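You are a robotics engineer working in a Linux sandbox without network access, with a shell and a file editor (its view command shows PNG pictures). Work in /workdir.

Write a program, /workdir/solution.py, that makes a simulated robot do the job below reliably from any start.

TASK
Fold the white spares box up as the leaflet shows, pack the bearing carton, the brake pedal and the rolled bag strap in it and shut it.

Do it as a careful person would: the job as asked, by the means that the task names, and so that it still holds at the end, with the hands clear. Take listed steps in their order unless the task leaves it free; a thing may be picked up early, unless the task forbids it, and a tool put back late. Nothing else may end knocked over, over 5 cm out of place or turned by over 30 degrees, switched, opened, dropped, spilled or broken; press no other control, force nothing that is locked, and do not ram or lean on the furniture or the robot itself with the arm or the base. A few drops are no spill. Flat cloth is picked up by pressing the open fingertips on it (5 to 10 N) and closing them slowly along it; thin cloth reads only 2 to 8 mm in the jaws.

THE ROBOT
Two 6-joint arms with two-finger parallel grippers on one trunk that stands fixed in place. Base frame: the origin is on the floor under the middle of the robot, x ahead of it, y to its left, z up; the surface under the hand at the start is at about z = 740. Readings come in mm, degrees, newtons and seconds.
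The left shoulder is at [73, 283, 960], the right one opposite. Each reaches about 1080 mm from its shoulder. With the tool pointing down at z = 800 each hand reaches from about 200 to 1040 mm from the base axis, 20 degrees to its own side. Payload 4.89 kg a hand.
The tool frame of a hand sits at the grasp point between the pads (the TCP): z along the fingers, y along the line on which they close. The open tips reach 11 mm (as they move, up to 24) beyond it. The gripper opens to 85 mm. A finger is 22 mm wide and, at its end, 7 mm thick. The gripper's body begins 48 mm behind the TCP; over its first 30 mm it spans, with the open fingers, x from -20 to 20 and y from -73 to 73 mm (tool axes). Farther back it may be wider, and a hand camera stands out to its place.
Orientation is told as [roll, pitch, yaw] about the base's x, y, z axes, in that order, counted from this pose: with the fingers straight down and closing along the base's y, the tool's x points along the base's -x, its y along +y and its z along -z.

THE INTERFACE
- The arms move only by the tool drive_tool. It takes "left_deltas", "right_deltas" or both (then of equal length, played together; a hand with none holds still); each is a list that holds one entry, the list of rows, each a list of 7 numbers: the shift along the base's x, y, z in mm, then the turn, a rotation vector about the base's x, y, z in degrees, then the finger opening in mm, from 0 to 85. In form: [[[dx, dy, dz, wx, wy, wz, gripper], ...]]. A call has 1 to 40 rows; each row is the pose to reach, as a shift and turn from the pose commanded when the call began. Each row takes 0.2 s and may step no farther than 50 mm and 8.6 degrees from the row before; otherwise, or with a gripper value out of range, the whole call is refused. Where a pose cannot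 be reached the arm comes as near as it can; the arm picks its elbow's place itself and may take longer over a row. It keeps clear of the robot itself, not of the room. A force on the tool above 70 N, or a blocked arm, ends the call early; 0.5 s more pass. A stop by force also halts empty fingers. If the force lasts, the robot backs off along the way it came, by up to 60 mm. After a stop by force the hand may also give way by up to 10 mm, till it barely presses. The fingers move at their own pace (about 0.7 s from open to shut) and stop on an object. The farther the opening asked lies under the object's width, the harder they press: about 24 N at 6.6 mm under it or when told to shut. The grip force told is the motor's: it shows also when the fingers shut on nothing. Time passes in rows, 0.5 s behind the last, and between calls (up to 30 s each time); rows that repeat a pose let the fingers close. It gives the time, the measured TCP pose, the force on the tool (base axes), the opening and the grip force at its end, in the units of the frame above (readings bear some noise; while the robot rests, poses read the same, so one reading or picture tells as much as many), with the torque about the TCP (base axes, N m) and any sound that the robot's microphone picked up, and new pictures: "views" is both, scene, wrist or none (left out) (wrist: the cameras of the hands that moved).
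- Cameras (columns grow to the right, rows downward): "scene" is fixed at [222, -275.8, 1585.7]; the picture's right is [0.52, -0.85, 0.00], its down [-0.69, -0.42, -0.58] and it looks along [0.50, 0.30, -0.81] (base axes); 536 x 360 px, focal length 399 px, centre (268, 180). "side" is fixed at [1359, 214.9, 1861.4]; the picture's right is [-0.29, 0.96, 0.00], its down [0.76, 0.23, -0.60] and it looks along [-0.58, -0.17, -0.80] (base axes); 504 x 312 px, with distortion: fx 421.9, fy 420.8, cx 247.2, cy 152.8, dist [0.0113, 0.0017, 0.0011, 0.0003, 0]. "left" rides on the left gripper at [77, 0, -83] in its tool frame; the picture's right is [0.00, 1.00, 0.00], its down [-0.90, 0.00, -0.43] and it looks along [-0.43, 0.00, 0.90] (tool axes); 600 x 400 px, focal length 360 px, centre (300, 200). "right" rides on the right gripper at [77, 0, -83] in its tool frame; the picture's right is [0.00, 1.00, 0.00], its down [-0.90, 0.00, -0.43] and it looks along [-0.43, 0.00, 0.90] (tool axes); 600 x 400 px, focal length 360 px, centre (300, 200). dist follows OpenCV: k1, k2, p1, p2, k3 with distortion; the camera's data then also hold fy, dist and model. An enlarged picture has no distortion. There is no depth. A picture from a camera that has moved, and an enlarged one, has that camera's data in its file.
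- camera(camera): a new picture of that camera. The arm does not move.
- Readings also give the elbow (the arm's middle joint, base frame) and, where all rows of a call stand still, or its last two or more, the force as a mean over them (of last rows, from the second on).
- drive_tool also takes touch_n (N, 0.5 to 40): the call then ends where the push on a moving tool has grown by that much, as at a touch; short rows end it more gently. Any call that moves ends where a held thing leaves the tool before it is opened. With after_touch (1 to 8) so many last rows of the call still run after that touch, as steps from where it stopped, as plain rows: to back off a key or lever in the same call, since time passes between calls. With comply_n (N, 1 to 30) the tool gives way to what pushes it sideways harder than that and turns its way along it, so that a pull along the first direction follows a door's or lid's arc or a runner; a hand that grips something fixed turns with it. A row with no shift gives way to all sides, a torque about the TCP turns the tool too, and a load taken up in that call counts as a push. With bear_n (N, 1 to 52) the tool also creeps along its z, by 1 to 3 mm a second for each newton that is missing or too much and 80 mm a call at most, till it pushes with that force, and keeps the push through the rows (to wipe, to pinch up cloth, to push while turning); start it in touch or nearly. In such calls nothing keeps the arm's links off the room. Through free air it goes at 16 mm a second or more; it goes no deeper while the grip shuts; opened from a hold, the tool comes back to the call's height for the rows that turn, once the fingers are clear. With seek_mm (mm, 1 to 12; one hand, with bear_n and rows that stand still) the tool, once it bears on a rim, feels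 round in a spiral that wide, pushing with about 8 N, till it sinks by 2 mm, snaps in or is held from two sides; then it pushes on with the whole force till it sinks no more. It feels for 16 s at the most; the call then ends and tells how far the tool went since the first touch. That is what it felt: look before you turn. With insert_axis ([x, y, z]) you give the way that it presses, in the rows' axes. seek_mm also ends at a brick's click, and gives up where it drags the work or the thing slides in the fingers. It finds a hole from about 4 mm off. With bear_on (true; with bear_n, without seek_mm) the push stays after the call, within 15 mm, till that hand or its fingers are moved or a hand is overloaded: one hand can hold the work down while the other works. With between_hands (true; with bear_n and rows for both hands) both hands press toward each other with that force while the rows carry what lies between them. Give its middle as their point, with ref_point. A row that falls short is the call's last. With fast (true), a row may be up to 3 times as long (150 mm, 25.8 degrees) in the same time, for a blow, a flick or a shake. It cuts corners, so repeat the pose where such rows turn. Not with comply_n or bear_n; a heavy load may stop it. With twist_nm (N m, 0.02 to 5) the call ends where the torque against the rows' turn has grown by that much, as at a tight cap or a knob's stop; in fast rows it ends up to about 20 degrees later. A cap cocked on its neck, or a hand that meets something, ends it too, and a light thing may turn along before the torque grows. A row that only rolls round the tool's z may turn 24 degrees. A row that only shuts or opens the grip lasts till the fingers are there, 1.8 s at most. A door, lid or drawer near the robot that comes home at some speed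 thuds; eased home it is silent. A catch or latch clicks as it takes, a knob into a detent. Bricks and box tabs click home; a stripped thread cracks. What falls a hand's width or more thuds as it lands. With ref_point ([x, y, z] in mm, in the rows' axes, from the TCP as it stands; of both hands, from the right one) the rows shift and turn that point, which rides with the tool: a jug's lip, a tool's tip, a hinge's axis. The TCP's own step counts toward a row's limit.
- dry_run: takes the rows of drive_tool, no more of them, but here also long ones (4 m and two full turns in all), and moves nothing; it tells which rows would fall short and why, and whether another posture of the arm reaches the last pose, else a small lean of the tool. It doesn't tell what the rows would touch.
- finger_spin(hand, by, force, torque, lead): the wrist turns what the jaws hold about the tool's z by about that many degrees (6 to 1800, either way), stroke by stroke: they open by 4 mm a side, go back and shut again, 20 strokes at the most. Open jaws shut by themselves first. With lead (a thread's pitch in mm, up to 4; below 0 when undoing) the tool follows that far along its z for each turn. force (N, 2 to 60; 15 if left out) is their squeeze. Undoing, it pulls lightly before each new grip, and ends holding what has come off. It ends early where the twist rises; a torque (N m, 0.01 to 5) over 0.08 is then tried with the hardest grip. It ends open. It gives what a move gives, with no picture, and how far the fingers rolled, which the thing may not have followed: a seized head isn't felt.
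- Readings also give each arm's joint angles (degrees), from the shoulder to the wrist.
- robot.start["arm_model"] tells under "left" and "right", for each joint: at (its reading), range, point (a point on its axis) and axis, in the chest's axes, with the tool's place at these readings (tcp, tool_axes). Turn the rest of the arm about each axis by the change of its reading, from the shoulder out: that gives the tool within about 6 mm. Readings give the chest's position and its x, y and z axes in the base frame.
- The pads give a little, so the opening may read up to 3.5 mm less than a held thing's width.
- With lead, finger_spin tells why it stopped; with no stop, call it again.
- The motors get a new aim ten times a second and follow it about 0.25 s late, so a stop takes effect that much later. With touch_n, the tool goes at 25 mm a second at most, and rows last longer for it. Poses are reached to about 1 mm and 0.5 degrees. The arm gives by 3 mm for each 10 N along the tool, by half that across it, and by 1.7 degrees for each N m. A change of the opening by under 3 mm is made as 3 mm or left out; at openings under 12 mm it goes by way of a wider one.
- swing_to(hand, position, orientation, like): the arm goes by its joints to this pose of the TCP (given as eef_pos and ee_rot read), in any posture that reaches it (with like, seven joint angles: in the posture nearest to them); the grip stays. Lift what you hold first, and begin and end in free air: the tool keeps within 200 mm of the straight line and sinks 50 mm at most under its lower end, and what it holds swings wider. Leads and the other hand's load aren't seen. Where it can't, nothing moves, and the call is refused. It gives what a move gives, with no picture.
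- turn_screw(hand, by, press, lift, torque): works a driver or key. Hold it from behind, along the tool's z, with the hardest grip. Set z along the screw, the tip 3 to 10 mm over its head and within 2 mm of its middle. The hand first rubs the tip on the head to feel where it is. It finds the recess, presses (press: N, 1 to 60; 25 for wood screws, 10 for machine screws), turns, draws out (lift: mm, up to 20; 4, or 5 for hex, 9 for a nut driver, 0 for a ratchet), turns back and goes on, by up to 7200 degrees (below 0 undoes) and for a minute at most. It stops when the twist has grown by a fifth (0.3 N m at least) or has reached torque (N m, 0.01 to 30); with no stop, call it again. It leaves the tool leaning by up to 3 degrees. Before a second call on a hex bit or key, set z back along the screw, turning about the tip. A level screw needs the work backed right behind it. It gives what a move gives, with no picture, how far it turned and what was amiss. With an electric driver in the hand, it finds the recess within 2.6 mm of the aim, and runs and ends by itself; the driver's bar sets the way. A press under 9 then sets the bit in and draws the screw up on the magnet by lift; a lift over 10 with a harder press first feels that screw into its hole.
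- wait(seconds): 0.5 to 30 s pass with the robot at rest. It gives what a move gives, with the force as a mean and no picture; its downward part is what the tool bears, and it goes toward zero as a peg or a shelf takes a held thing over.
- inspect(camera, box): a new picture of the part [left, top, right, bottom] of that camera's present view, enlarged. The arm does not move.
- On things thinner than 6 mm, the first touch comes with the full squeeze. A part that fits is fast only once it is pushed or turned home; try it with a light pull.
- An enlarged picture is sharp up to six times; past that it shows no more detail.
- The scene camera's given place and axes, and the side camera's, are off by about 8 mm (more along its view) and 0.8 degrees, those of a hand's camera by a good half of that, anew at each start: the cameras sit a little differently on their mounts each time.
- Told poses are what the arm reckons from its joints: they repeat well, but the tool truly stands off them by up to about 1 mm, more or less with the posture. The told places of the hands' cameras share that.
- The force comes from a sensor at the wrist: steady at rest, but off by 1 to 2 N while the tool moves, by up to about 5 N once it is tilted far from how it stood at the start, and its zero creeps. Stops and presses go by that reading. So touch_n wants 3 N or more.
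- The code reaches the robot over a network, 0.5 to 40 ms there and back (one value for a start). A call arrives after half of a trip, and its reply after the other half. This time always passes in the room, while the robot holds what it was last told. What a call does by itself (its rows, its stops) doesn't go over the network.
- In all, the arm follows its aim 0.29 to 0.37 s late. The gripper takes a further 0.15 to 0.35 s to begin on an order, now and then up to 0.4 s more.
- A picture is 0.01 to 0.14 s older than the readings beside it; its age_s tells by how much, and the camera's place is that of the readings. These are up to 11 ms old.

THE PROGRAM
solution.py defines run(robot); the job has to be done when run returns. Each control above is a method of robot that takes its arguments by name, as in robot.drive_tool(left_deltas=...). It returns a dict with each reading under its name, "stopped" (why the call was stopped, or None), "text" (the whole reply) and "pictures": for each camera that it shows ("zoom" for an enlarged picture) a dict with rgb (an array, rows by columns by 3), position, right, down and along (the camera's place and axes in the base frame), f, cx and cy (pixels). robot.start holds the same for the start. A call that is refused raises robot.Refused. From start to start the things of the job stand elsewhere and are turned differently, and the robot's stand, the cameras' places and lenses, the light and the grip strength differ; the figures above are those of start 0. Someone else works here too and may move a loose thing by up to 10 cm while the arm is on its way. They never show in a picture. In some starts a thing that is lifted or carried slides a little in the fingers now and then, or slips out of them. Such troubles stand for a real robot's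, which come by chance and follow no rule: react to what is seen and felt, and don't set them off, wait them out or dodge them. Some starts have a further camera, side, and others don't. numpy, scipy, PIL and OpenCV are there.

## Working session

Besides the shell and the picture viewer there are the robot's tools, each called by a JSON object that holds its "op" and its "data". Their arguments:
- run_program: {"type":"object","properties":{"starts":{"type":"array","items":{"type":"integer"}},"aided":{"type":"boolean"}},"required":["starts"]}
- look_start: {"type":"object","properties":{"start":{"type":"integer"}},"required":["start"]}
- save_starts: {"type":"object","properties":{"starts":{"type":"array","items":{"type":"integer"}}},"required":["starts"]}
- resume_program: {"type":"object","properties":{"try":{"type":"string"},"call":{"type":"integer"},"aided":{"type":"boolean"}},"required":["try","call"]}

Start 0 reads:
t: 0.0
left_eef_pos: [674.9, 341.9, 994.3]
left_ee_rot: [0.0, 0.0, 0.0]
left_ft_force: [0.0, 0.0, 0.0]
left_moment: [0.0, 0.0, 0.0]
left_opening: 85.1
left_grip_force: 0.1
left_joint angles: [-5.2, 18.4, 0.0, 90.5, 109.0, 90.0, -5.3]
left_elbow: [193.9, 425.0, 1363.1]
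right_eef_pos: [648.2, -299.9, 1080.3]
right_ee_rot: [0.0, -0.1, 0.0]
right_ft_force: [0.0, 0.0, 0.0]
right_moment: [0.0, 0.0, 0.0]
right_opening: 85.1
right_grip_force: 0.1
right_joint angles: [-1.4, 13.1, 0.0, 84.5, 97.6, 90.0, -1.4]
right_elbow: [155.9, -415.0, 1374.1]
chest position: [0.1, -0.1, 960.1]
chest axes: [[1.0, -0.0002, 0.0], [0.0002, 1.0, 0.0], [0.0, 0.0, 1.0]]
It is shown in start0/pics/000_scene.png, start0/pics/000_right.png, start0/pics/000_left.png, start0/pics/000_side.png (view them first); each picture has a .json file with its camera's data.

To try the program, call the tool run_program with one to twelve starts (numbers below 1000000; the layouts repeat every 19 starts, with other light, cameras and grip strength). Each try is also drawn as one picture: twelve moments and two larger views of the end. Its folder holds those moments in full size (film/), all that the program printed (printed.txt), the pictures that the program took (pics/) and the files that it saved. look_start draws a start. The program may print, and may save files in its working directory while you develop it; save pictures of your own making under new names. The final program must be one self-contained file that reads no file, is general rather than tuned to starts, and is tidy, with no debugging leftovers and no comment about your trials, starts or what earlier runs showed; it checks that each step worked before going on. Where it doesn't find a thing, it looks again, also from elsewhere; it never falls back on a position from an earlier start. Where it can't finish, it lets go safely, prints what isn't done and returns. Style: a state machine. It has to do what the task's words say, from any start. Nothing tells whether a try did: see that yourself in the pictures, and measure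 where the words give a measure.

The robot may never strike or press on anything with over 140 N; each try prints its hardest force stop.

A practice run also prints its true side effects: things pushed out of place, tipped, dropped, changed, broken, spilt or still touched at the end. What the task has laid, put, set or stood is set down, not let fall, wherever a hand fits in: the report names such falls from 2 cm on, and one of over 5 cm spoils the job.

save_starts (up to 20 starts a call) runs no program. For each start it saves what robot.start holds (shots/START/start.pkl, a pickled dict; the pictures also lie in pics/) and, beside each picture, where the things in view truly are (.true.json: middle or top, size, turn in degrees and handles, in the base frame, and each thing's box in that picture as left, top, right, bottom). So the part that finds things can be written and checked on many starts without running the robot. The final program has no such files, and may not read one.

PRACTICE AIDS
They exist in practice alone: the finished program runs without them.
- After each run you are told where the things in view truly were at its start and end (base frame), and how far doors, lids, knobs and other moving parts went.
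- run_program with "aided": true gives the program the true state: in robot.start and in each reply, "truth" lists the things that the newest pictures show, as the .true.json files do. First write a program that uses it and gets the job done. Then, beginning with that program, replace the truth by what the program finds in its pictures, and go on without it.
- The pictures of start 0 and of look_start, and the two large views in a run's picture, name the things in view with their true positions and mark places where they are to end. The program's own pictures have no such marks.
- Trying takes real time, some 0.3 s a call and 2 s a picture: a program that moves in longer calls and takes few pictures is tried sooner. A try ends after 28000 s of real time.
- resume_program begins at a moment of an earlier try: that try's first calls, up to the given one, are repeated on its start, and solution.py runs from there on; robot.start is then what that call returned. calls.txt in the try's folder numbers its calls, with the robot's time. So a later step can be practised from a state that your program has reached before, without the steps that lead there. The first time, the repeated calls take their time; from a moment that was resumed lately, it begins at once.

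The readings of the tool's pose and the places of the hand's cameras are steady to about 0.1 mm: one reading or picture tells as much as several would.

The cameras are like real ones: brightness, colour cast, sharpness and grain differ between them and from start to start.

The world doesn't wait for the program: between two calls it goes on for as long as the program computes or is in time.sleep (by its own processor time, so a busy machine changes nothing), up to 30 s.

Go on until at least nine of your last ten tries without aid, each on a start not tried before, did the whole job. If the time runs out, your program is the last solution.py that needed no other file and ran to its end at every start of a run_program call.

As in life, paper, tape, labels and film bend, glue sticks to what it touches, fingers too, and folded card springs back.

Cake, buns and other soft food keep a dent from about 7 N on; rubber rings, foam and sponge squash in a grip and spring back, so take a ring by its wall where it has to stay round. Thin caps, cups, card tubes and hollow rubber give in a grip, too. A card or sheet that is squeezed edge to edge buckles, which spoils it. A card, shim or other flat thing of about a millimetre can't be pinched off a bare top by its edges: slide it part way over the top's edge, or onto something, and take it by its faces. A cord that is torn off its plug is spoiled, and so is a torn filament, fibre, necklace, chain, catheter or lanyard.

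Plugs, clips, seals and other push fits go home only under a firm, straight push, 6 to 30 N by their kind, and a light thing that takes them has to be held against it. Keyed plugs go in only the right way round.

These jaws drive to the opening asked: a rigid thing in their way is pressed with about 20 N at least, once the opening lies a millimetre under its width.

```bash
cd /workdir; ls -laR . | head -50; cat start0/pics/*.json; python3 --version; nproc; free -g
```

```text
.:
total 16
drwxr-xr-x  4 agent agent 4096 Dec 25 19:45 .
drwxr-xr-x 22 root  root  4096 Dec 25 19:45 ..
drwxr-xr-x  2 agent agent 4096 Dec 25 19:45 pics
drwxr-xr-x  3 agent agent 4096 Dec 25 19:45 start0

./pics:
total 8
drwxr-xr-x 2 agent agent 4096 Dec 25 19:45 .
drwxr-xr-x 4 agent agent 4096 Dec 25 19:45 ..

./start0:
total 12
drwxr-xr-x 3 agent agent 4096 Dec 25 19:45 .
drwxr-xr-x 4 agent agent 4096 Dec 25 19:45 ..
drwxr-xr-x 2 agent agent 4096 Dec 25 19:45 pics

./start0/pics:
total 1200
drwxr-xr-x 2 agent agent   4096 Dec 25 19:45 .
drwxr-xr-x 3 agent agent   4096 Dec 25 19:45 ..
-rw-r--r-- 1 agent agent    194 Jan  1  1970 000_left.json
-rw-r--r-- 1 agent agent 329589 Jan  1  1970 000_left.png
-rw-r--r-- 1 agent agent    196 Jan  1  1970 000_right.json
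-rw-r--r-- 1 agent agent 330667 Jan  1  1970 000_right.png
-rw-r--r-- 1 agent agent    196 Jan  1  1970 000_scene.json
-rw-r--r-- 1 agent agent 292155 Jan  1  1970 000_scene.png
-rw-r--r-- 1 agent agent    274 Jan  1  1970 000_side.json
-rw-r--r-- 1 agent agent 243503 Jan  1  1970 000_side.png
{"position": [597.5, 341.7, 1077.2], "right": [0.0001, 1.0, -0.0003], "down": [0.9025, 0.0001, 0.4306], "along": [0.4306, -0.0003, -0.9025], "f": 360.3, "cx": 300.0, "cy": 200.0, "age_s": 0.036}{"position": [571.9, -300.8, 1162.8], "right": [0.0002, 1.0, -0.0002], "down": [0.9022, -0.0002, 0.4312], "along": [0.4312, -0.0002, -0.9022], "f": 360.3, "cx": 300.0, "cy": 200.0, "age_s": 0.023}{"position": [222.0, -275.8, 1585.7], "right": [0.5199, -0.8542, 0.0], "down": [-0.6947, -0.4229, -0.5818], "along": [0.497, 0.3025, -0.8133], "f": 399.2, "cx": 268.0, "cy": 180.0, "age_s": 0.075}{"position": [1359.0, 214.9, 1861.4], "right": [-0.2877, 0.9577, 0.0], "down": [0.7632, 0.2293, -0.6041], "along": [-0.5785, -0.1738, -0.7969], "f": 421.9, "cx": 247.2, "cy": 152.8, "fy": 420.8, "dist": [0.0113, 0.0017, 0.0011, 0.0003, 0], "model": "radial", "age_s": 0.086}Python 3.13.15
2
               total        used        free      shared  buff/cache   available
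Mem:               3           0           3           0           0           3
Swap:              0           0           0
```

View /workdir/start0/pics/000_scene.png

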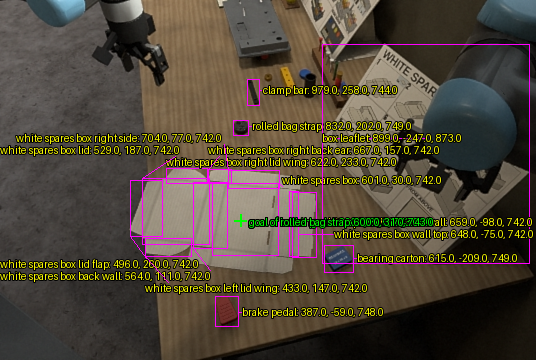

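View /workdir/start0/pics/000_right.png

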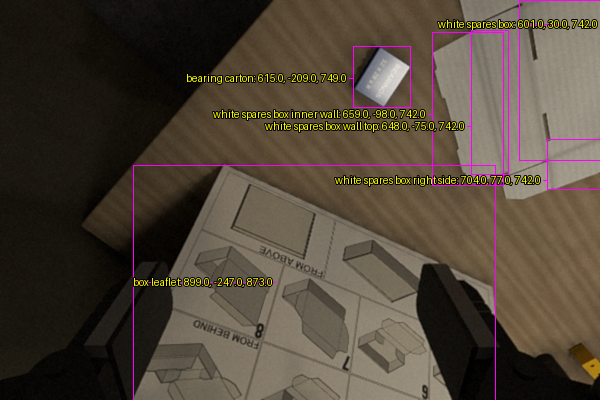

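View /workdir/start0/pics/000_left.png

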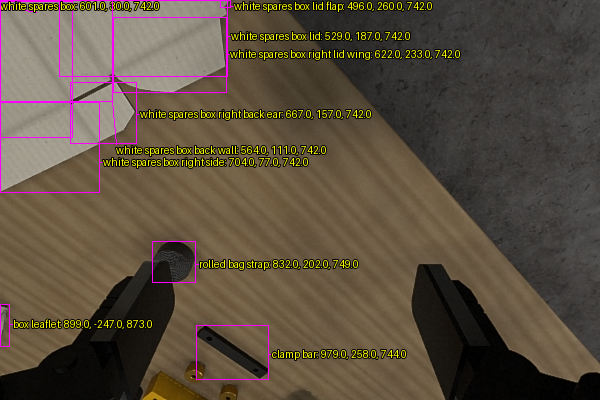

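View /workdir/start0/pics/000_side.png

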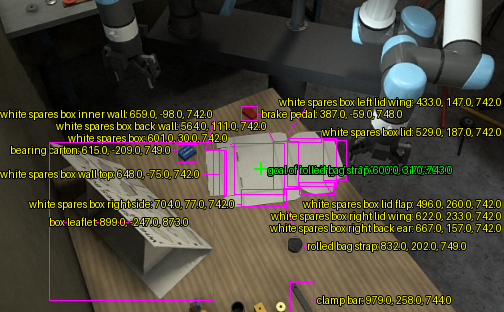

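{"op": "save_starts", "data": {"starts": [0,1,2,3,4,5,6,7,8,9,10,11,12,13,14,15,16,17,18]}}

```text
shots/0: start.pkl, pics/000_scene.true.json, pics/000_right.true.json, pics/000_left.true.json, pics/000_side.true.json
shots/1: start.pkl, pics/000_scene.true.json, pics/000_right.true.json, pics/000_left.true.json, pics/000_side.true.json
shots/2: start.pkl, pics/000_scene.true.json, pics/000_right.true.json, pics/000_left.true.json, pics/000_side.true.json
shots/3: start.pkl, pics/000_scene.true.json, pics/000_right.true.json, pics/000_left.true.json, pics/000_side.true.json
shots/4: start.pkl, pics/000_scene.true.json, pics/000_right.true.json, pics/000_left.true.json, pics/000_side.true.json
shots/5: start.pkl, pics/000_scene.true.json, pics/000_right.true.json, pics/000_left.true.json, pics/000_side.true.json
shots/6: start.pkl, pics/000_scene.true.json, pics/000_right.true.json, pics/000_left.true.json, pics/000_side.true.json
shots/7: start.pkl, pics/000_scene.true.json, pics/000_right.true.json, pics/000_left.true.json, pics/000_side.true.json
shots/8: start.pkl, pics/000_scene.true.json, pics/000_right.true.json, pics/000_left.true.json, pics/000_side.true.json
shots/9: start.pkl, pics/000_scene.true.json, pics/000_right.true.json, pics/000_left.true.json, pics/000_side.true.json
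shots/10: start.pkl, pics/000_scene.true.json, pics/000_right.true.json, pics/000_left.true.json, pics/000_side.true.json
shots/11: start.pkl, pics/000_scene.true.json, pics/000_right.true.json, pics/000_left.true.json, pics/000_side.true.json
shots/12: start.pkl, pics/000_scene.true.json, pics/000_right.true.json, pics/000_left.true.json, pics/000_side.true.json
shots/13: start.pkl, pics/000_scene.true.json, pics/000_right.true.json, pics/000_left.true.json, pics/000_side.true.json
shots/14: start.pkl, pics/000_scene.true.json, pics/000_right.true.json, pics/000_left.true.json, pics/000_side.true.json
shots/15: start.pkl, pics/000_scene.true.json, pics/000_right.true.json, pics/000_left.true.json, pics/000_side.true.json
shots/16: start.pkl, pics/000_scene.true.json, pics/000_right.true.json, pics/000_left.true.json, pics/000_side.true.json
shots/17: start.pkl, pics/000_scene.true.json, pics/000_right.true.json, pics/000_left.true.json, pics/000_side.true.json
shots/18: start.pkl, pics/000_scene.true.json, pics/000_right.true.json, pics/000_left.true.json, pics/000_side.true.json
```

```bash
cd /workdir; ls shots/0 shots/0/pics; cat shots/0/pics/000_scene.true.json; echo; python3 -c "
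import pickle
d=pickle.load(open('shots/0/start.pkl','rb'))
for k,v in d.items():
    if k=='pictures':
        for c,p in v.items(): print(c,{a:(b if a!='rgb' else b.shape) for a,b in p.items()})
    else: print(k,repr(v))
"
```

```text
shots/0:
pics
start.pkl

shots/0/pics:
000_left.json
000_left.png
000_left.true.json
000_right.json
000_right.png
000_right.true.json
000_scene.json
000_scene.png
000_scene.true.json
000_side.json
000_side.png
000_side.true.json
{"time_s": 0.0, "things": [{"name": "white spares box", "centre": [601.0, 30.0, 742.0], "size": [183.0, 133.0, 3.0], "yaw": 24.0, "tilt": 0, "foot_top_z": [740.0, 743.0], "box": [212, 183, 278, 255]}, {"name": "bearing carton", "centre": [615.0, -209.0, 749.0], "size": [50.0, 40.0, 18.0], "yaw": -30.0, "tilt": 0, "foot_top_z": [740.0, 758.0], "box": [324, 245, 353, 272]}, {"name": "white spares box inside", "top": [600.0, 31.0, 743.0], "size": [156.0, 96.0], "yaw": 24.0}, {"name": "brake pedal", "centre": [387.0, -59.0, 748.0], "size": [54.0, 39.0, 16.0], "yaw": -125.0, "tilt": 0, "foot_top_z": [740.0, 756.0], "box": [215, 296, 238, 326]}, {"name": "rolled bag strap", "centre": [832.0, 202.0, 749.0], "size": [42.0, 42.0, 19.0], "yaw": -61.0, "tilt": 0, "foot_top_z": [740.0, 759.0], "box": [233, 120, 248, 135]}, {"name": "white spares box right lid wing", "centre": [622.0, 233.0, 742.0], "handles": [[629.0, 247.0, 742.0]], "moves": "turns", "axis": [0.41, -0.91, 0.0], "pivot": [608.0, 223.0, 742.0], "now": 0.0, "shut_open": [90.0, 0.0], "box": [166, 168, 207, 183]}, {"name": "white spares box right back ear", "centre": [667.0, 157.0, 742.0], "handles": [[656.0, 173.0, 742.0]], "moves": "turns", "axis": [0.91, 0.41, 0.0], "pivot": [679.0, 135.0, 742.0], "now": 0.0, "shut_open": [90.0, 0.0], "box": [208, 169, 231,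 183]}, {"name": "white spares box lid flap", "centre": [496.0, 260.0, 742.0], "handles": [[491.0, 269.0, 742.0]], "moves": "turns", "axis": [0.91, 0.41, 0.0], "pivot": [503.0, 243.0, 742.0], "now": -0.0, "shut_open": [90.0, 0.0], "box": [130, 180, 162, 236]}, {"name": "white spares box lid", "centre": [529.0, 187.0, 742.0], "moves": "turns", "axis": [0.91, 0.41, 0.0], "pivot": [554.0, 131.0, 741.0], "now": 0.1, "shut_open": [90.0, 0.0], "box": [142, 178, 209, 244]}, {"name": "box leaflet", "centre": [899.0, -247.0, 873.0], "size": [420.0, 193.0, 265.0], "yaw": -117.0, "tilt": 0, "foot_top_z": [740.0, 1005.0], "box": [322, 44, 529, 263]}, {"name": "white spares box back wall", "centre": [564.0, 111.0, 742.0], "moves": "turns", "axis": [0.91, 0.41, 0.0], "pivot": [573.0, 90.0, 742.0], "now": -0.1, "shut_open": [90.0, 0.0], "box": [193, 182, 227, 248]}, {"name": "white spares box right side", "centre": [704.0, 77.0, 742.0], "moves": "turns", "axis": [0.41, -0.91, 0.0], "pivot": [684.0, 67.0, 742.0], "now": -0.0, "shut_open": [90.0, 0.0], "box": [228, 170, 279, 188]}, {"name": "white spares box inner wall", "centre": [659.0, -98.0, 742.0], "handles": [[665.0, -111.0, 742.0]], "moves": "turns", "axis": [-0.91, -0.41, 0.0], "pivot": [650.0, -78.0, 742.0], "now": 0.0, "shut_open": [90.0, 0.0], "box": [292, 192, 316, 257]}, {"name": "white spares box left lid wing", "centre": [433.0, 147.0, 742.0], "handles": [[418.0, 151.0, 742.0]], "moves": "turns", "axis": [-0.41, 0.91, 0.0], "pivot": [450.0, 151.0, 742.0], "now": 0.0, "shut_open": [90.0, 0.0], "box": [145, 238, 191, 256]}, {"name": "clamp bar", "centre": [979.0, 258.0, 744.0], "size": [110.0, 16.0, 8.0], "yaw": -135.0, "tilt": 0, "foot_top_z": [740.0, 748.0], "box": [247, 79, 259, 105]}, {"name": "white spares box wall top",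 "centre": [648.0, -75.0, 742.0], "moves": "turns", "axis": [-0.91, -0.41, 0.0], "pivot": [647.0, -72.0, 742.0], "now": 0.0, "shut_open": [90.0, 0.0], "box": [289, 191, 298, 256]}]}
stopped None
text 't: 0.0\nleft_eef_pos: [674.9, 341.9, 994.3]\nleft_ee_rot: [0.0, 0.0, 0.0]\nleft_ft_force: [0.0, 0.0, 0.0]\nleft_moment: [0.0, 0.0, 0.0]\nleft_opening: 85.1\nleft_grip_force: 0.1\nleft_joint angles: [-5.2, 18.4, 0.0, 90.5, 109.0, 90.0, -5.3]\nleft_elbow: [193.9, 425.0, 1363.1]\nright_eef_pos: [648.2, -299.9, 1080.3]\nright_ee_rot: [0.0, -0.1, 0.0]\nright_ft_force: [0.0, 0.0, 0.0]\nright_moment: [0.0, 0.0, 0.0]\nright_opening: 85.1\nright_grip_force: 0.1\nright_joint angles: [-1.4, 13.1, 0.0, 84.5, 97.6, 90.0, -1.4]\nright_elbow: [155.9, -415.0, 1374.1]\nchest position: [0.1, -0.1, 960.1]\nchest axes: [[1.0, -0.0002, 0.0], [0.0002, 1.0, 0.0], [0.0, 0.0, 1.0]]'
t 0.0
left_eef_pos [674.9, 341.9, 994.3]
left_ee_rot [0.0, 0.0, 0.0]
left_ft_force [0.0, 0.0, 0.0]
left_moment [0.0, 0.0, 0.0]
left_opening 85.1
left_grip_force 0.1
left_joint angles [-5.2, 18.4, 0.0, 90.5, 109.0, 90.0, -5.3]
left_elbow [193.9, 425.0, 1363.1]
right_eef_pos [648.2, -299.9, 1080.3]
right_ee_rot [0.0, -0.1, 0.0]
right_ft_force [0.0, 0.0, 0.0]
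right_moment [0.0, 0.0, 0.0]
right_opening 85.1
right_grip_force 0.1
right_joint angles [-1.4, 13.1, 0.0, 84.5, 97.6, 90.0, -1.4]
right_elbow [155.9, -415.0, 1374.1]
chest position [0.1, -0.1, 960.1]
chest axes [[1.0, -0.0002, 0.0], [0.0002, 1.0, 0.0], [0.0, 0.0, 1.0]]
scene {'position': array([ 222. , -275.8, 1585.7]), 'right': array([ 0.5199, -0.8542,  0.    ]), 'down': array([-0.6947, -0.4229, -0.5818]), 'along': array([ 0.497 ,  0.3025, -0.8133]), 'f': 399.2, 'cx': 268.0, 'cy': 180.0, 'age_s': 0.075, 'rgb': (360, 536, 3)}
right {'position': array([ 571.9, -300.8, 1162.8]), 'right': array([ 2.e-04,  1.e+00, -2.e-04]), 'down': array([ 9.022e-01, -2.000e-04,  4.312e-01]), 'along': array([ 4.312e-01, -2.000e-04, -9.022e-01]), 'f': 360.3, 'cx': 300.0, 'cy': 200.0, 'age_s': 0.023, 'rgb': (400, 600, 3)}
left {'position': array([ 597.5,  341.7, 1077.2]), 'right': array([ 1.e-04,  1.e+00, -3.e-04]), 'down': array([9.025e-01, 1.000e-04, 4.306e-01]), 'along': array([ 4.306e-01, -3.000e-04, -9.025e-01]), 'f': 360.3, 'cx': 300.0, 'cy': 200.0, 'age_s': 0.036, 'rgb': (400, 600, 3)}
side {'position': array([1359. ,  214.9, 1861.4]), 'right': array([-0.2877,  0.9577,  0.    ]), 'down': array([ 0.7632,  0.2293, -0.6041]), 'along': array([-0.5785, -0.1738, -0.7969]), 'f': 421.9, 'cx': 247.2, 'cy': 152.8, 'fy': 420.8, 'dist': array([0.0113, 0.0017, 0.0011, 0.0003, 0.    ]), 'model': 'radial', 'age_s': 0.086, 'rgb': (312, 504, 3)}
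arm_model {'left': {'at': [-5.24, 18.37, 0.0, 90.53, 108.95, 90.03, -5.26], 'range': [[-170.0, 170.0], [-95.0, 112.0], [0.0, 0.0], [2.0, 164.0], [-66.0, 273.0], [-170.0, 170.0], [-175.0, 175.0]], 'point': [[60.0, 420.0, 0.0], [72.6, 282.6, 0.0], [72.6, 282.6, 0.0], [194.0, 425.3, 403.3], [563.3, 459.2, 276.3], [574.9, 332.7, 276.3], [674.6, 341.9, 176.4]], 'axis': [[0.0, 0.0, -1.0], [-0.0914, 0.9958, 0.0], [0.0, 0.0, 0.0], [-0.0914, 0.9958, 0.0], [0.0914, -0.9958, 0.0], [0.9958, 0.0914, 0.0009], [-0.0008, -0.0006, 1.0]], 'slides': [False, False, False, False, False, False, False], 'tcp': [674.7, 342.0, 34.4], 'tool_axes': [[-1.0, 0.0003, -0.0008], [0.0003, 1.0, 0.0006], [0.0008, 0.0006, -1.0]]}, 'right': {'at': [-1.37, 13.11, 0.0, 84.46, 97.63, 89.95, -1.36], 'range': [[-170.0, 170.0], [-95.0, 112.0], [0.0, 0.0], [2.0, 164.0], [-66.0, 273.0], [-170.0, 170.0], [-175.0, 175.0]], 'point': [[60.0, -420.0, 0.0], [63.3, -282.0, 0.0], [63.3, -282.0, 0.0], [156.5, -415.3, 413.9], [545.0, -424.6, 362.3], [548.0, -297.7, 362.3], [648.1, -300.0, 262.4]], 'axis': [[0.0, 0.0, 1.0], [0.024, 0.9997, 0.0], [0.0, 0.0, 0.0], [0.024, 0.9997, 0.0], [-0.024, -0.9997, 0.0], [-0.9997, 0.024, -0.001], [0.001, 0.0008, -1.0]], 'slides': [False, False, False, False, False, False, False], 'tcp': [648.2, -299.9, 120.3], 'tool_axes': [[-1.0, 0.0002, -0.001], [0.0002, 1.0, 0.0008], [0.001, 0.0008, -1.0]]}}
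```

```bash
cd /workdir; mkdir -p tmp; python3 -c "
import pickle, numpy as np
from PIL import Image, ImageDraw
ims=[]
for s in range(19):
    d=pickle.load(open(f'shots/{s}/start.pkl','rb'))
    print(s, list(d['pictures'].keys()), d['pictures']['scene']['rgb'].shape, d['pictures']['scene']['position'], d['left_eef_pos'], d['right_eef_pos'])
    im=Image.fromarray(d['pictures']['scene']['rgb']); ImageDraw.Draw(im).text((4,4),str(s),fill=(255,255,0))
    ims.append(im)
for k in range(0,19,9):
    W=Image.new('RGB',(640*3,420*3))
    for i,im in enumerate(ims[k:k+9]): W.paste(im,((i%3)*640,(i//3)*420))
    W.save(f'tmp/scenes{k}.png')
"
python3 - <<'E'
import json,glob
for s in range(19):
    T={}
    for f in glob.glob(f'/workdir/shots/{s}/pics/*.true.json'):
        for t in json.load(open(f))['things']: T[t['name']]=t
    print('---',s)
    for n,t in T.items():
        if 'size' in t: print('  ',n,t.get('centre',t.get('top')),t['size'],t['yaw'],t.get('foot_top_z'))
E
```

```text
0 ['scene', 'right', 'left', 'side'] (360, 536, 3) [ 222.  -275.8 1585.7] [674.9, 341.9, 994.3] [648.2, -299.9, 1080.3]
1 ['scene', 'right', 'left', 'side'] (360, 536, 3) [  62.1    8.1 1457.5] [668.3, 347.1, 1022.9] [609.0, -191.5, 1012.2]
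2 ['scene', 'right', 'left', 'side'] (360, 536, 3) [ 877.4  513.1 1487.9] [612.8, 112.9, 1067.2] [568.0, -407.1, 1006.7]
3 ['scene', 'right', 'left', 'side'] (360, 536, 3) [ 823.5  918.5 1659.5] [542.0, 145.8, 1062.5] [624.3, -241.2, 1065.2]
4 ['scene', 'right', 'left', 'side'] (360, 536, 3) [ 932.9  727.1 1375.7] [614.1, 351.2, 1076.8] [541.8, -144.7, 1019.6]
5 ['scene', 'right', 'left', 'side'] (360, 536, 3) [ 129.4   75.5 1522.9] [646.3, 395.3, 1070.9] [609.4, -172.7, 1062.4]
6 ['scene', 'right', 'left', 'side'] (360, 536, 3) [ 940.   705.6 1847.8] [499.9, 253.2, 1047.2] [630.0, -217.8, 1052.5]
7 ['scene', 'right', 'left', 'side'] (360, 536, 3) [1041.3  704.7 1430.3] [623.0, 308.2, 1054.1] [699.7, -248.4, 1017.7]
8 ['scene', 'right', 'left', 'side'] (360, 536, 3) [ 852.   694.4 1519.5] [512.8, 380.1, 1024.4] [544.7, -133.3, 1039.4]
9 ['scene', 'right', 'left', 'side'] (360, 536, 3) [ 742.5  918.8 1728.9] [647.5, 198.0, 1038.4] [648.2, -247.7, 1021.1]
10 ['scene', 'right', 'left', 'side'] (360, 536, 3) [-139.  -610.1 1466.8] [687.4, 326.4, 988.4] [525.8, -194.2, 1043.4]
11 ['scene', 'right', 'left', 'side'] (360, 536, 3) [-122.  -244.8 1730.2] [525.8, 364.9, 1079.7] [532.3, -175.4, 1074.2]
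12 ['scene', 'right', 'left', 'side'] (360, 536, 3) [1048.9  683.4 1342.6] [682.3, 351.2, 1049.1] [640.1, -164.4, 1001.4]
13 ['scene', 'right', 'left', 'side'] (360, 536, 3) [1102.3  472.6 1506.8] [680.5, 291.6, 1070.1] [660.1, -357.8, 973.9]
14 ['scene', 'right', 'left', 'side'] (360, 536, 3) [ 989.6  610.9 1510.8] [676.6, 274.9, 1061.2] [529.5, -184.3, 1041.7]
15 ['scene', 'right', 'left', 'side'] (360, 536, 3) [1081.1  475.6 1333. ] [548.1, 117.8, 1014.3] [639.5, -366.9, 1014.6]
16 ['scene', 'right', 'left', 'side'] (360, 536, 3) [-110.1  -94.9 1335. ] [712.9, 254.6, 978.1] [565.8, -246.5, 1077.4]
17 ['scene', 'right', 'left', 'side'] (360, 536, 3) [1006.   449.3 1543.3] [536.7, 159.6, 1052.2] [631.2, -296.9, 1013.1]
18 ['scene', 'right', 'left', 'side'] (360, 536, 3) [ 792.1  664.9 1460.3] [585.7, 254.2, 1040.6] [592.4, -325.3, 1024.9]
--- 0
   white spares box [601.0, 30.0, 742.0] [183.0, 133.0, 3.0] 24.0 [740.0, 743.0]
   bearing carton [615.0, -209.0, 749.0] [50.0, 40.0, 18.0] -30.0 [740.0, 758.0]
   white spares box inside [600.0, 31.0, 743.0] [156.0, 96.0] 24.0 None
   brake pedal [387.0, -59.0, 748.0] [54.0, 39.0, 16.0] -125.0 [740.0, 756.0]
   rolled bag strap [832.0, 202.0, 749.0] [42.0, 42.0, 19.0] -61.0 [740.0, 759.0]
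   box leaflet [899.0, -247.0, 873.0] [420.0, 193.0, 265.0] -117.0 [740.0, 1005.0]
   clamp bar [979.0, 258.0, 744.0] [110.0, 16.0, 8.0] -135.0 [740.0, 748.0]
--- 1
   white spares box [728.0, 69.0, 741.0] [183.0, 133.0, 3.0] -124.0 [740.0, 743.0]
   bearing carton [509.0, -62.0, 749.0] [50.0, 40.0, 18.0] -163.0 [740.0, 758.0]
   white spares box inside [730.0, 68.0, 743.0] [156.0, 96.0] -124.0 None
   brake pedal [621.0, -195.0, 748.0] [54.0, 39.0, 16.0] 21.0 [740.0, 756.0]
   rolled bag strap [897.0, 262.0, 749.0] [42.0, 42.0, 19.0] 11.0 [740.0, 759.0]
--- 2
   white spares box [805.0, -86.0, 742.0] [183.0, 133.0, 3.0] 10.0 [740.0, 743.0]
   bearing carton [666.0, -287.0, 749.0] [50.0, 40.0, 18.0] 99.0 [740.0, 758.0]
   white spares box inside [804.0, -84.0, 743.0] [156.0, 96.0] 10.0 None
   brake pedal [589.0, -80.0, 748.0] [54.0, 39.0, 16.0] 30.0 [740.0, 756.0]
   rolled bag strap [998.0, 41.0, 749.0] [42.0, 42.0, 19.0] -83.0 [740.0, 759.0]
--- 3
   white spares box [567.0, 6.0, 741.0] [183.0, 133.0, 3.0] -114.0 [740.0, 743.0]
   bearing carton [497.0, -271.0, 749.0] [50.0, 40.0, 18.0] 175.0 [740.0, 758.0]
   white spares box inside [569.0, 5.0, 743.0] [156.0, 96.0] -114.0 None
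   brake pedal [427.0, -191.0, 748.0] [54.0, 39.0, 16.0] -164.0 [740.0, 756.0]
   rolled bag strap [717.0, 233.0, 749.0] [42.0, 42.0, 19.0] -168.0 [740.0, 759.0]
   box leaflet [808.0, -327.0, 873.0] [420.0, 193.0, 265.0] -127.0 [740.0, 1005.0]
--- 4
   white spares box [716.0, 69.0, 742.0] [183.0, 133.0, 3.0] 5.0 [740.0, 743.0]
   bearing carton [489.0, -149.0, 749.0] [50.0, 40.0, 18.0] -165.0 [740.0, 758.0]
   white spares box inside [716.0, 71.0, 743.0] [156.0, 96.0] 5.0 None
   brake pedal [477.0, 72.0, 748.0] [54.0, 39.0, 16.0] 86.0 [740.0, 756.0]
   rolled bag strap [936.0, 68.0, 749.0] [42.0, 42.0, 19.0] -122.0 [740.0, 759.0]
--- 5
   white spares box [597.0, 135.0, 742.0] [183.0, 133.0, 3.0] -41.0 [740.0, 743.0]
   bearing carton [718.0, -36.0, 749.0] [50.0, 40.0, 18.0] 81.0 [740.0, 758.0]
   white spares box inside [598.0, 136.0, 743.0] [156.0, 96.0] -41.0 None
   brake pedal [602.0, -117.0, 748.0] [54.0, 39.0, 16.0] 123.0 [740.0, 756.0]
   rolled bag strap [786.0, 32.0, 749.0] [42.0, 42.0, 19.0] -47.0 [740.0, 759.0]
   box leaflet [899.0, -93.0, 873.0] [420.0, 193.0, 265.0] -142.0 [740.0, 1005.0]
--- 6
   white spares box [603.0, 81.0, 742.0] [183.0, 133.0, 3.0] -154.0 [740.0, 743.0]
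   bearing carton [686.0, -223.0, 749.0] [50.0, 40.0, 18.0] -109.0 [740.0, 758.0]
   white spares box inside [604.0, 80.0, 743.0] [156.0, 96.0] -154.0 None
   brake pedal [501.0, -125.0, 748.0] [54.0, 39.0, 16.0] -5.0 [740.0, 756.0]
   rolled bag strap [951.0, 100.0, 749.0] [42.0, 42.0, 19.0] 118.0 [740.0, 759.0]
--- 7
   white spares box [749.0, -16.0, 741.0] [183.0, 133.0, 3.0] -148.0 [740.0, 743.0]
   bearing carton [550.0, -53.0, 749.0] [50.0, 40.0, 18.0] -99.0 [740.0, 758.0]
   white spares box inside [750.0, -17.0, 743.0] [156.0, 96.0] -148.0 None
   brake pedal [575.0, -135.0, 748.0] [54.0, 39.0, 16.0] 45.0 [740.0, 756.0]
   rolled bag strap [1015.0, 161.0, 749.0] [42.0, 42.0, 19.0] -20.0 [740.0, 759.0]
--- 8
   white spares box [696.0, 166.0, 742.0] [183.0, 133.0, 3.0] -144.0 [740.0, 743.0]
   bearing carton [592.0, -138.0, 749.0] [50.0, 40.0, 18.0] -23.0 [740.0, 758.0]
   white spares box inside [698.0, 165.0, 743.0] [156.0, 96.0] -144.0 None
   brake pedal [479.0, 74.0, 748.0] [54.0, 39.0, 16.0] 23.0 [740.0, 756.0]
   rolled bag strap [900.0, 293.0, 749.0] [42.0, 42.0, 19.0] 65.0 [740.0, 759.0]
--- 9
   white spares box [667.0, 21.0, 741.0] [183.0, 133.0, 3.0] -120.0 [740.0, 743.0]
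   bearing carton [401.0, -40.0, 749.0] [50.0, 40.0, 18.0] 109.0 [740.0, 758.0]
   white spares box inside [669.0, 20.0, 743.0] [156.0, 96.0] -120.0 None
   brake pedal [677.0, -262.0, 748.0] [54.0, 39.0, 16.0] -179.0 [740.0, 756.0]
   rolled bag strap [852.0, 116.0, 749.0] [42.0, 42.0, 19.0] -82.0 [740.0, 759.0]
   box leaflet [931.0, -244.0, 873.0] [420.0, 193.0, 265.0] -137.0 [740.0, 1005.0]
--- 10
   white spares box [694.0, 29.0, 742.0] [183.0, 133.0, 3.0] -157.0 [740.0, 743.0]
   bearing carton [552.0, -160.0, 749.0] [50.0, 40.0, 18.0] 98.0 [740.0, 758.0]
   white spares box inside [695.0, 28.0, 743.0] [156.0, 96.0] -157.0 None
   brake pedal [460.0, -19.0, 748.0] [54.0, 39.0, 16.0] 26.0 [740.0, 756.0]
   rolled bag strap [931.0, 73.0, 749.0] [42.0, 42.0, 19.0] -11.0 [740.0, 759.0]
--- 11
   white spares box [655.0, 122.0, 741.0] [183.0, 133.0, 3.0] -111.0 [740.0, 743.0]
   bearing carton [536.0, -26.0, 749.0] [50.0, 40.0, 18.0] -139.0 [740.0, 758.0]
   white spares box inside [656.0, 122.0, 743.0] [156.0, 96.0] -111.0 None
   brake pedal [690.0, -127.0, 748.0] [54.0, 39.0, 16.0] 92.0 [740.0, 756.0]
   rolled bag strap [870.0, 278.0, 749.0] [42.0, 42.0, 19.0] -140.0 [740.0, 759.0]
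--- 12
   white spares box [554.0, 215.0, 742.0] [183.0, 133.0, 3.0] -146.0 [740.0, 743.0]
   bearing carton [559.0, -105.0, 749.0] [50.0, 40.0, 18.0] -72.0 [740.0, 758.0]
   white spares box inside [555.0, 214.0, 743.0] [156.0, 96.0] -146.0 None
   brake pedal [457.0, -93.0, 748.0] [54.0, 39.0, 16.0] 117.0 [740.0, 756.0]
   rolled bag strap [855.0, 65.0, 749.0] [42.0, 42.0, 19.0] -36.0 [740.0, 759.0]
   box leaflet [902.0, -187.0, 873.0] [420.0, 193.0, 265.0] -145.0 [740.0, 1005.0]
--- 13
   white spares box [696.0, 3.0, 741.0] [183.0, 133.0, 3.0] -168.0 [740.0, 743.0]
   bearing carton [657.0, -181.0, 752.0] [50.0, 40.0, 18.0] -138.0 [743.0, 761.0]
   white spares box inside [697.0, 2.0, 743.0] [156.0, 96.0] -168.0 None
   brake pedal [568.0, -145.0, 748.0] [54.0, 39.0, 16.0] -93.0 [740.0, 756.0]
   rolled bag strap [1020.0, -20.0, 749.0] [42.0, 42.0, 19.0] 166.0 [740.0, 759.0]
--- 14
   white spares box [678.0, 57.0, 741.0] [183.0, 133.0, 3.0] -137.0 [740.0, 743.0]
   bearing carton [587.0, -126.0, 749.0] [50.0, 40.0, 18.0] -16.0 [740.0, 758.0]
   white spares box inside [679.0, 56.0, 743.0] [156.0, 96.0] -137.0 None
   brake pedal [458.0, -20.0, 748.0] [54.0, 39.0, 16.0] 61.0 [740.0, 756.0]
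   rolled bag strap [912.0, 106.0, 749.0] [42.0, 42.0, 19.0] 23.0 [740.0, 759.0]
--- 15
   white spares box [671.0, -18.0, 741.0] [183.0, 133.0, 3.0] -174.0 [740.0, 743.0]
   bearing carton [550.0, -271.0, 749.0] [50.0, 40.0, 18.0] -140.0 [740.0, 758.0]
   white spares box inside [671.0, -20.0, 743.0] [156.0, 96.0] -174.0 None
   brake pedal [500.0, -163.0, 748.0] [54.0, 39.0, 16.0] 2.0 [740.0, 756.0]
   rolled bag strap [925.0, -73.0, 749.0] [42.0, 42.0, 19.0] -31.0 [740.0, 759.0]
--- 16
   white spares box [622.0, 74.0, 741.0] [183.0, 133.0, 3.0] -146.0 [740.0, 743.0]
   bearing carton [401.0, -23.0, 749.0] [50.0, 40.0, 18.0] -152.0 [740.0, 758.0]
   white spares box inside [623.0, 72.0, 743.0] [156.0, 96.0] -146.0 None
   brake pedal [552.0, -164.0, 748.0] [54.0, 39.0, 16.0] -157.0 [740.0, 756.0]
   rolled bag strap [868.0, 133.0, 749.0] [42.0, 42.0, 19.0] 163.0 [740.0, 759.0]
--- 17
   white spares box [570.0, 64.0, 741.0] [183.0, 133.0, 3.0] -112.0 [740.0, 743.0]
   bearing carton [683.0, -188.0, 749.0] [50.0, 40.0, 18.0] 136.0 [740.0, 758.0]
   white spares box inside [571.0, 64.0, 743.0] [156.0, 96.0] -112.0 None
   brake pedal [497.0, -84.0, 749.0] [54.0, 39.0, 16.0] 48.0 [740.0, 759.0]
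   rolled bag strap [883.0, -22.0, 749.0] [42.0, 42.0, 19.0] -46.0 [740.0, 759.0]
--- 18
   white spares box [688.0, 56.0, 742.0] [183.0, 133.0, 3.0] -23.0 [740.0, 743.0]
   bearing carton [713.0, -238.0, 749.0] [50.0, 40.0, 18.0] 116.0 [740.0, 758.0]
   white spares box inside [689.0, 57.0, 743.0] [156.0, 96.0] -23.0 None
   brake pedal [504.0, -80.0, 748.0] [54.0, 39.0, 16.0] 68.0 [740.0, 756.0]
   rolled bag strap [1054.0, 123.0, 749.0] [42.0, 42.0, 19.0] -110.0 [740.0, 759.0]
```

View /workdir/tmp/scenes0.png

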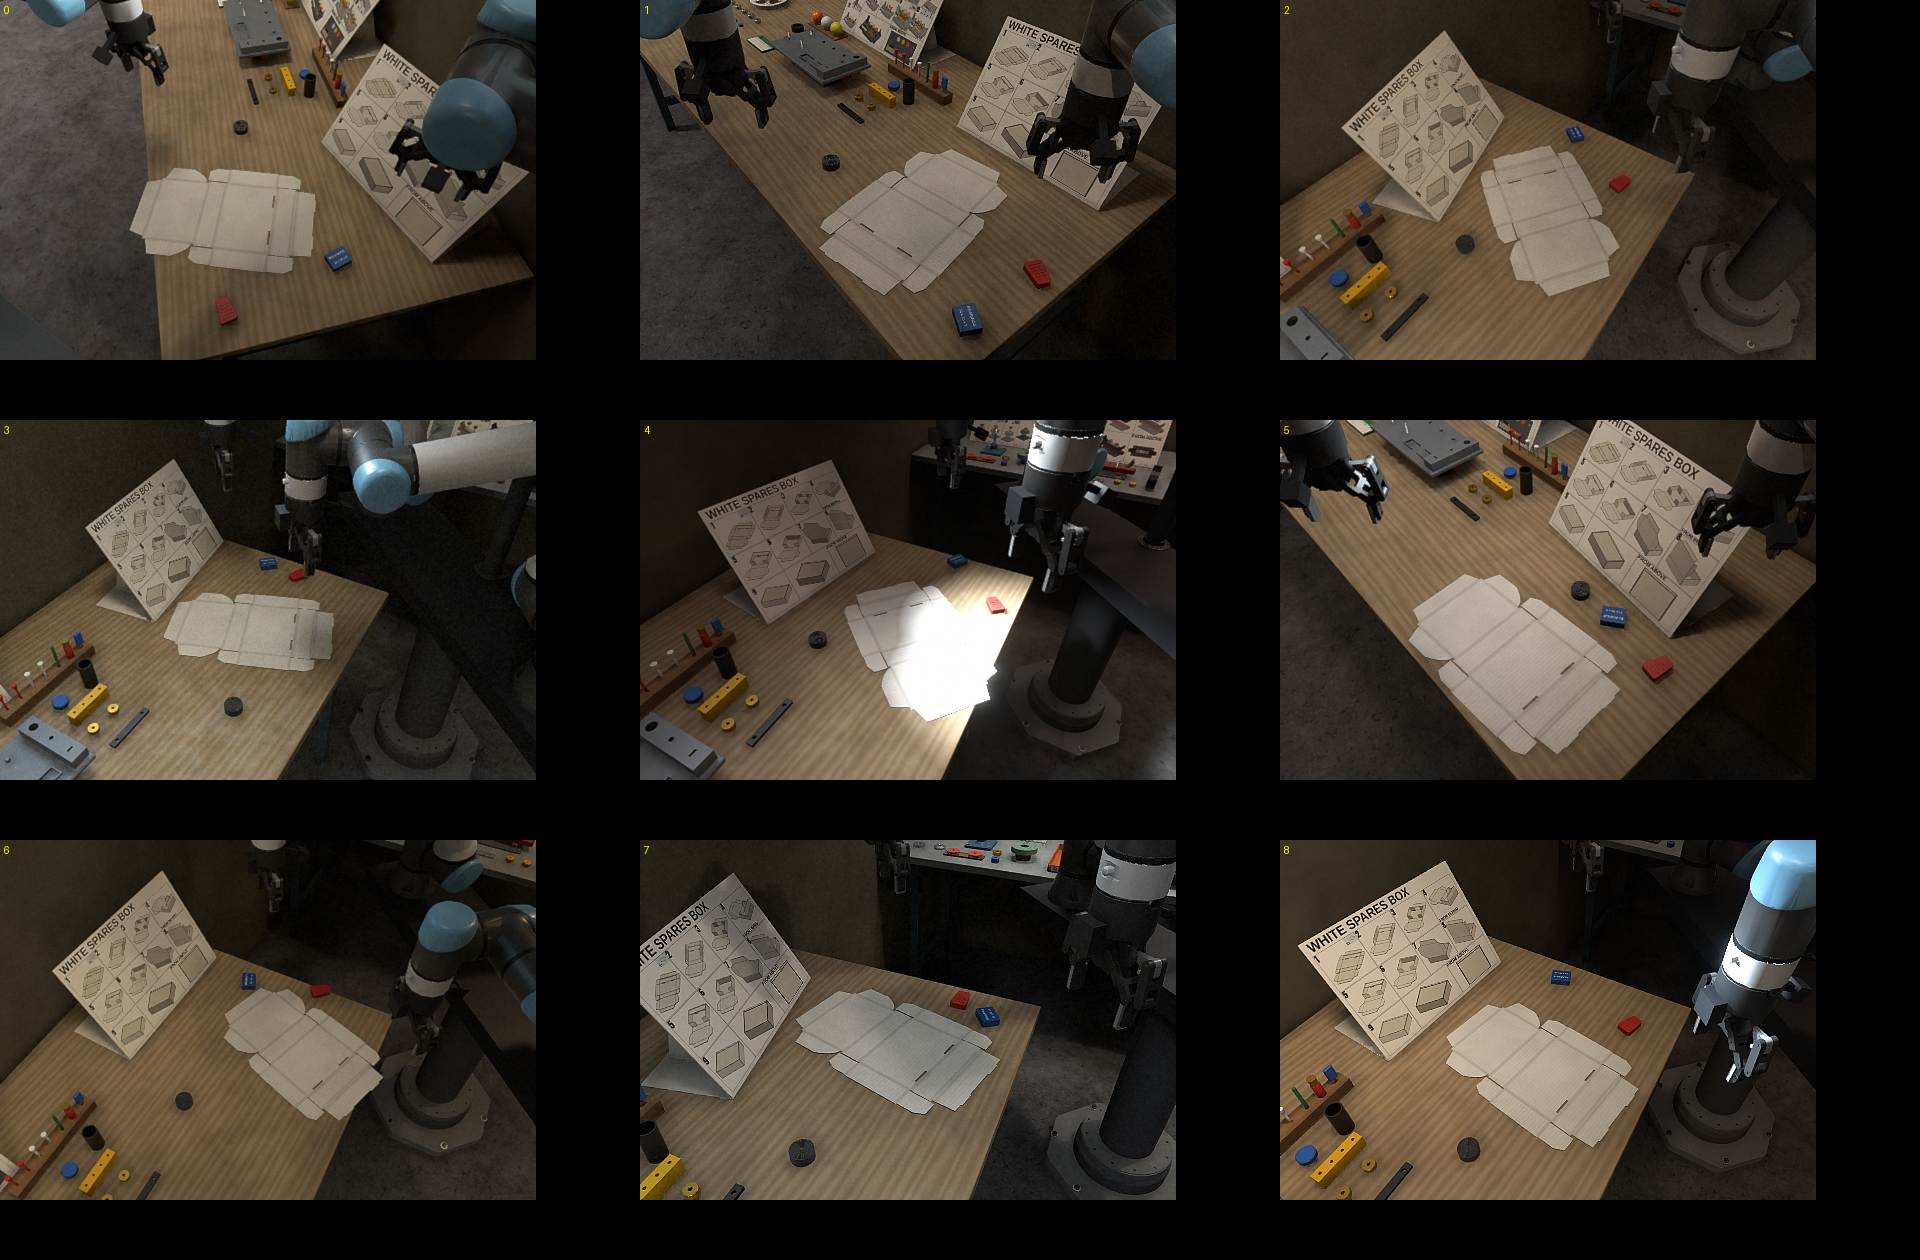

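View /workdir/tmp/scenes9.png

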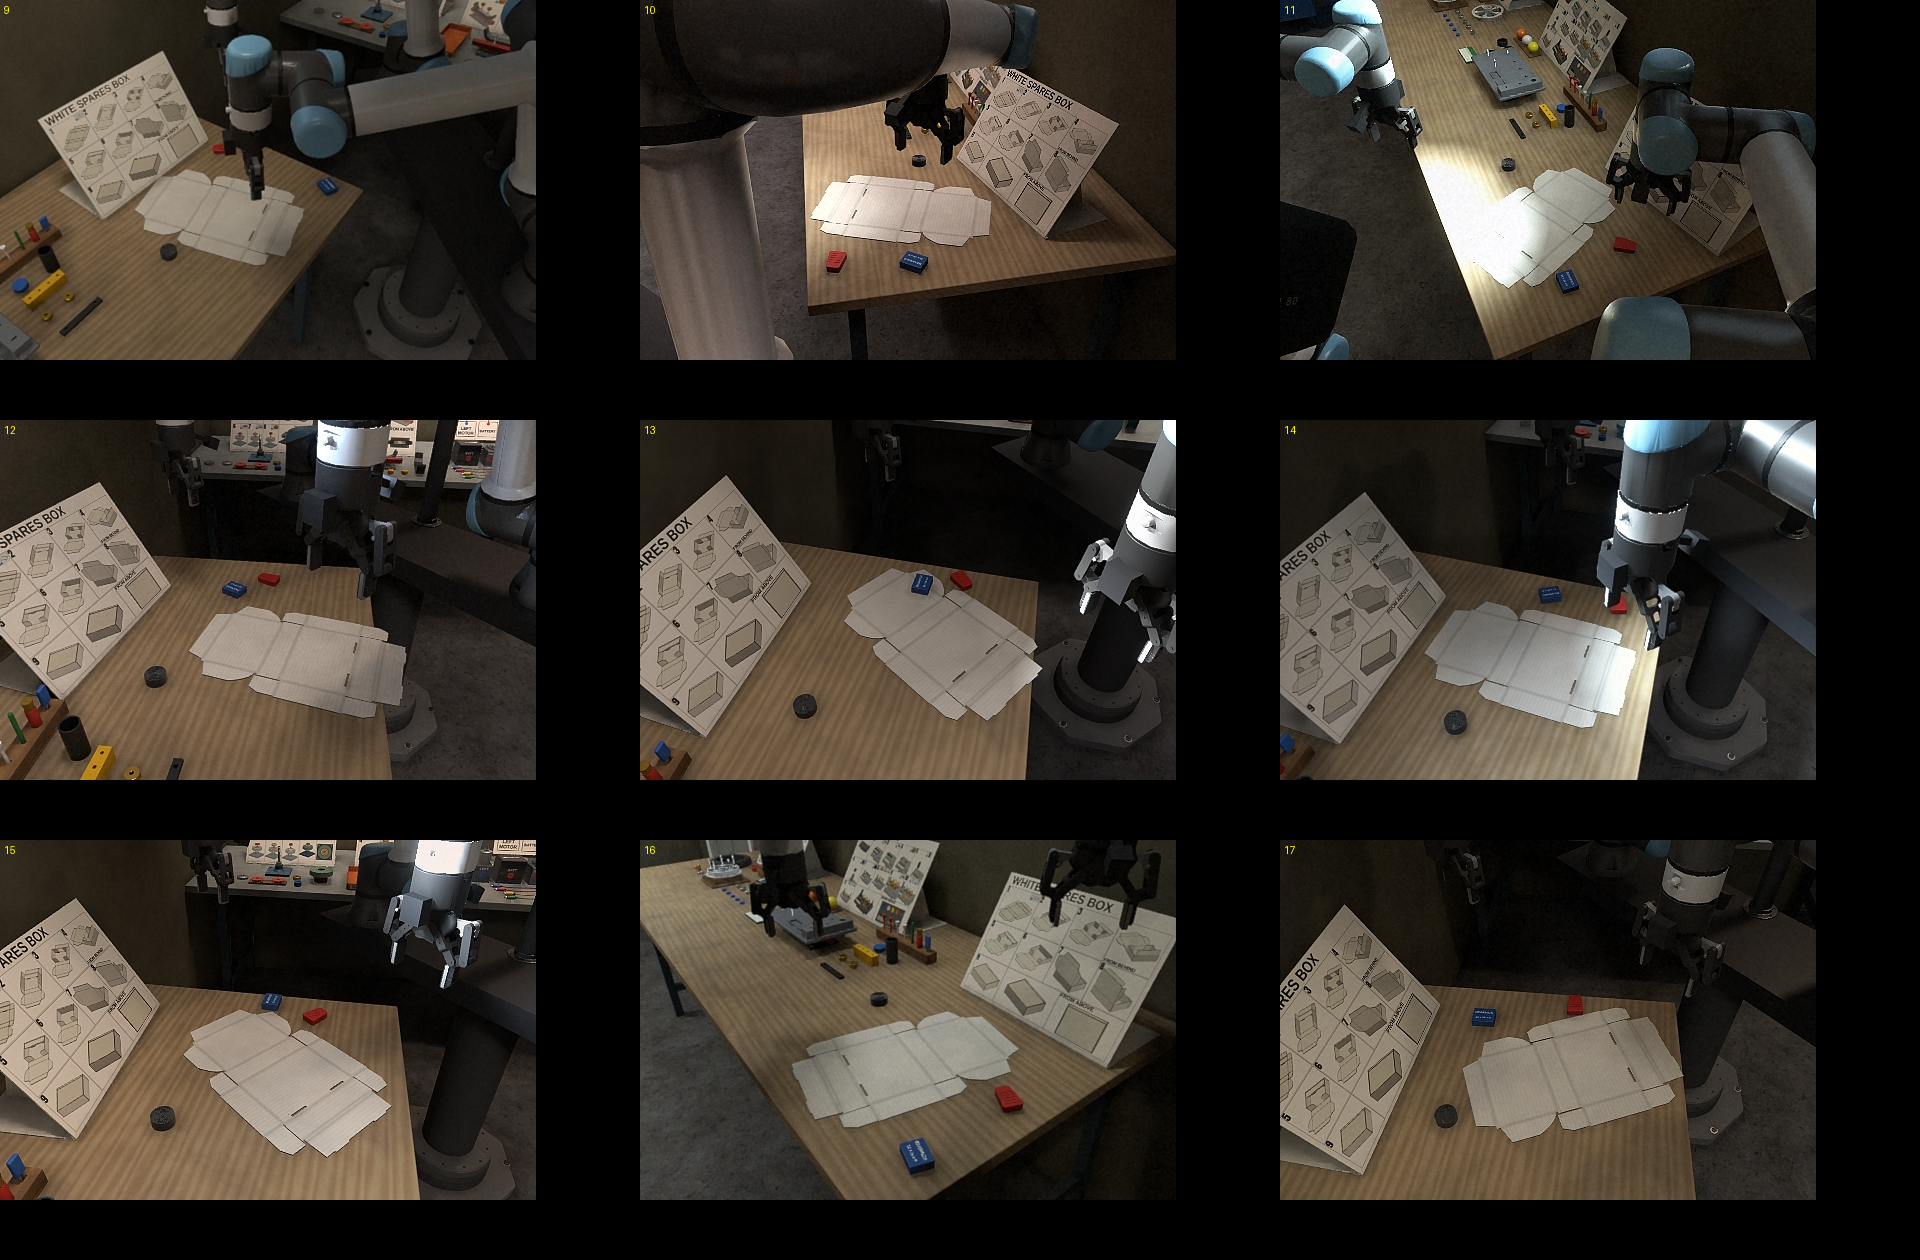

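```bash
cd /workdir; cat > solution.py <<'E'
from PIL import Image
def run(robot):
    def z(name, box, cam='scene'):
        r = robot.inspect(camera=cam, box=box)
        p = r['pictures']['zoom']
        print(name, p['rgb'].shape, {k: v for k, v in p.items() if k != 'rgb'})
        Image.fromarray(p['rgb']).save(name + '.png')
    z('leaf', [10, 15, 230, 225])
    z('leaf1', [15, 70, 125, 170])
    z('leaf2', [90, 25, 200, 125])
    z('leaf3', [50, 120, 160, 220])
    z('leaf4', [120, 70, 230, 170])
    z('blank', [160, 150, 370, 320])
    for t in robot.start.get('truth', []): print(t)
E
```

```text
(no output)
```

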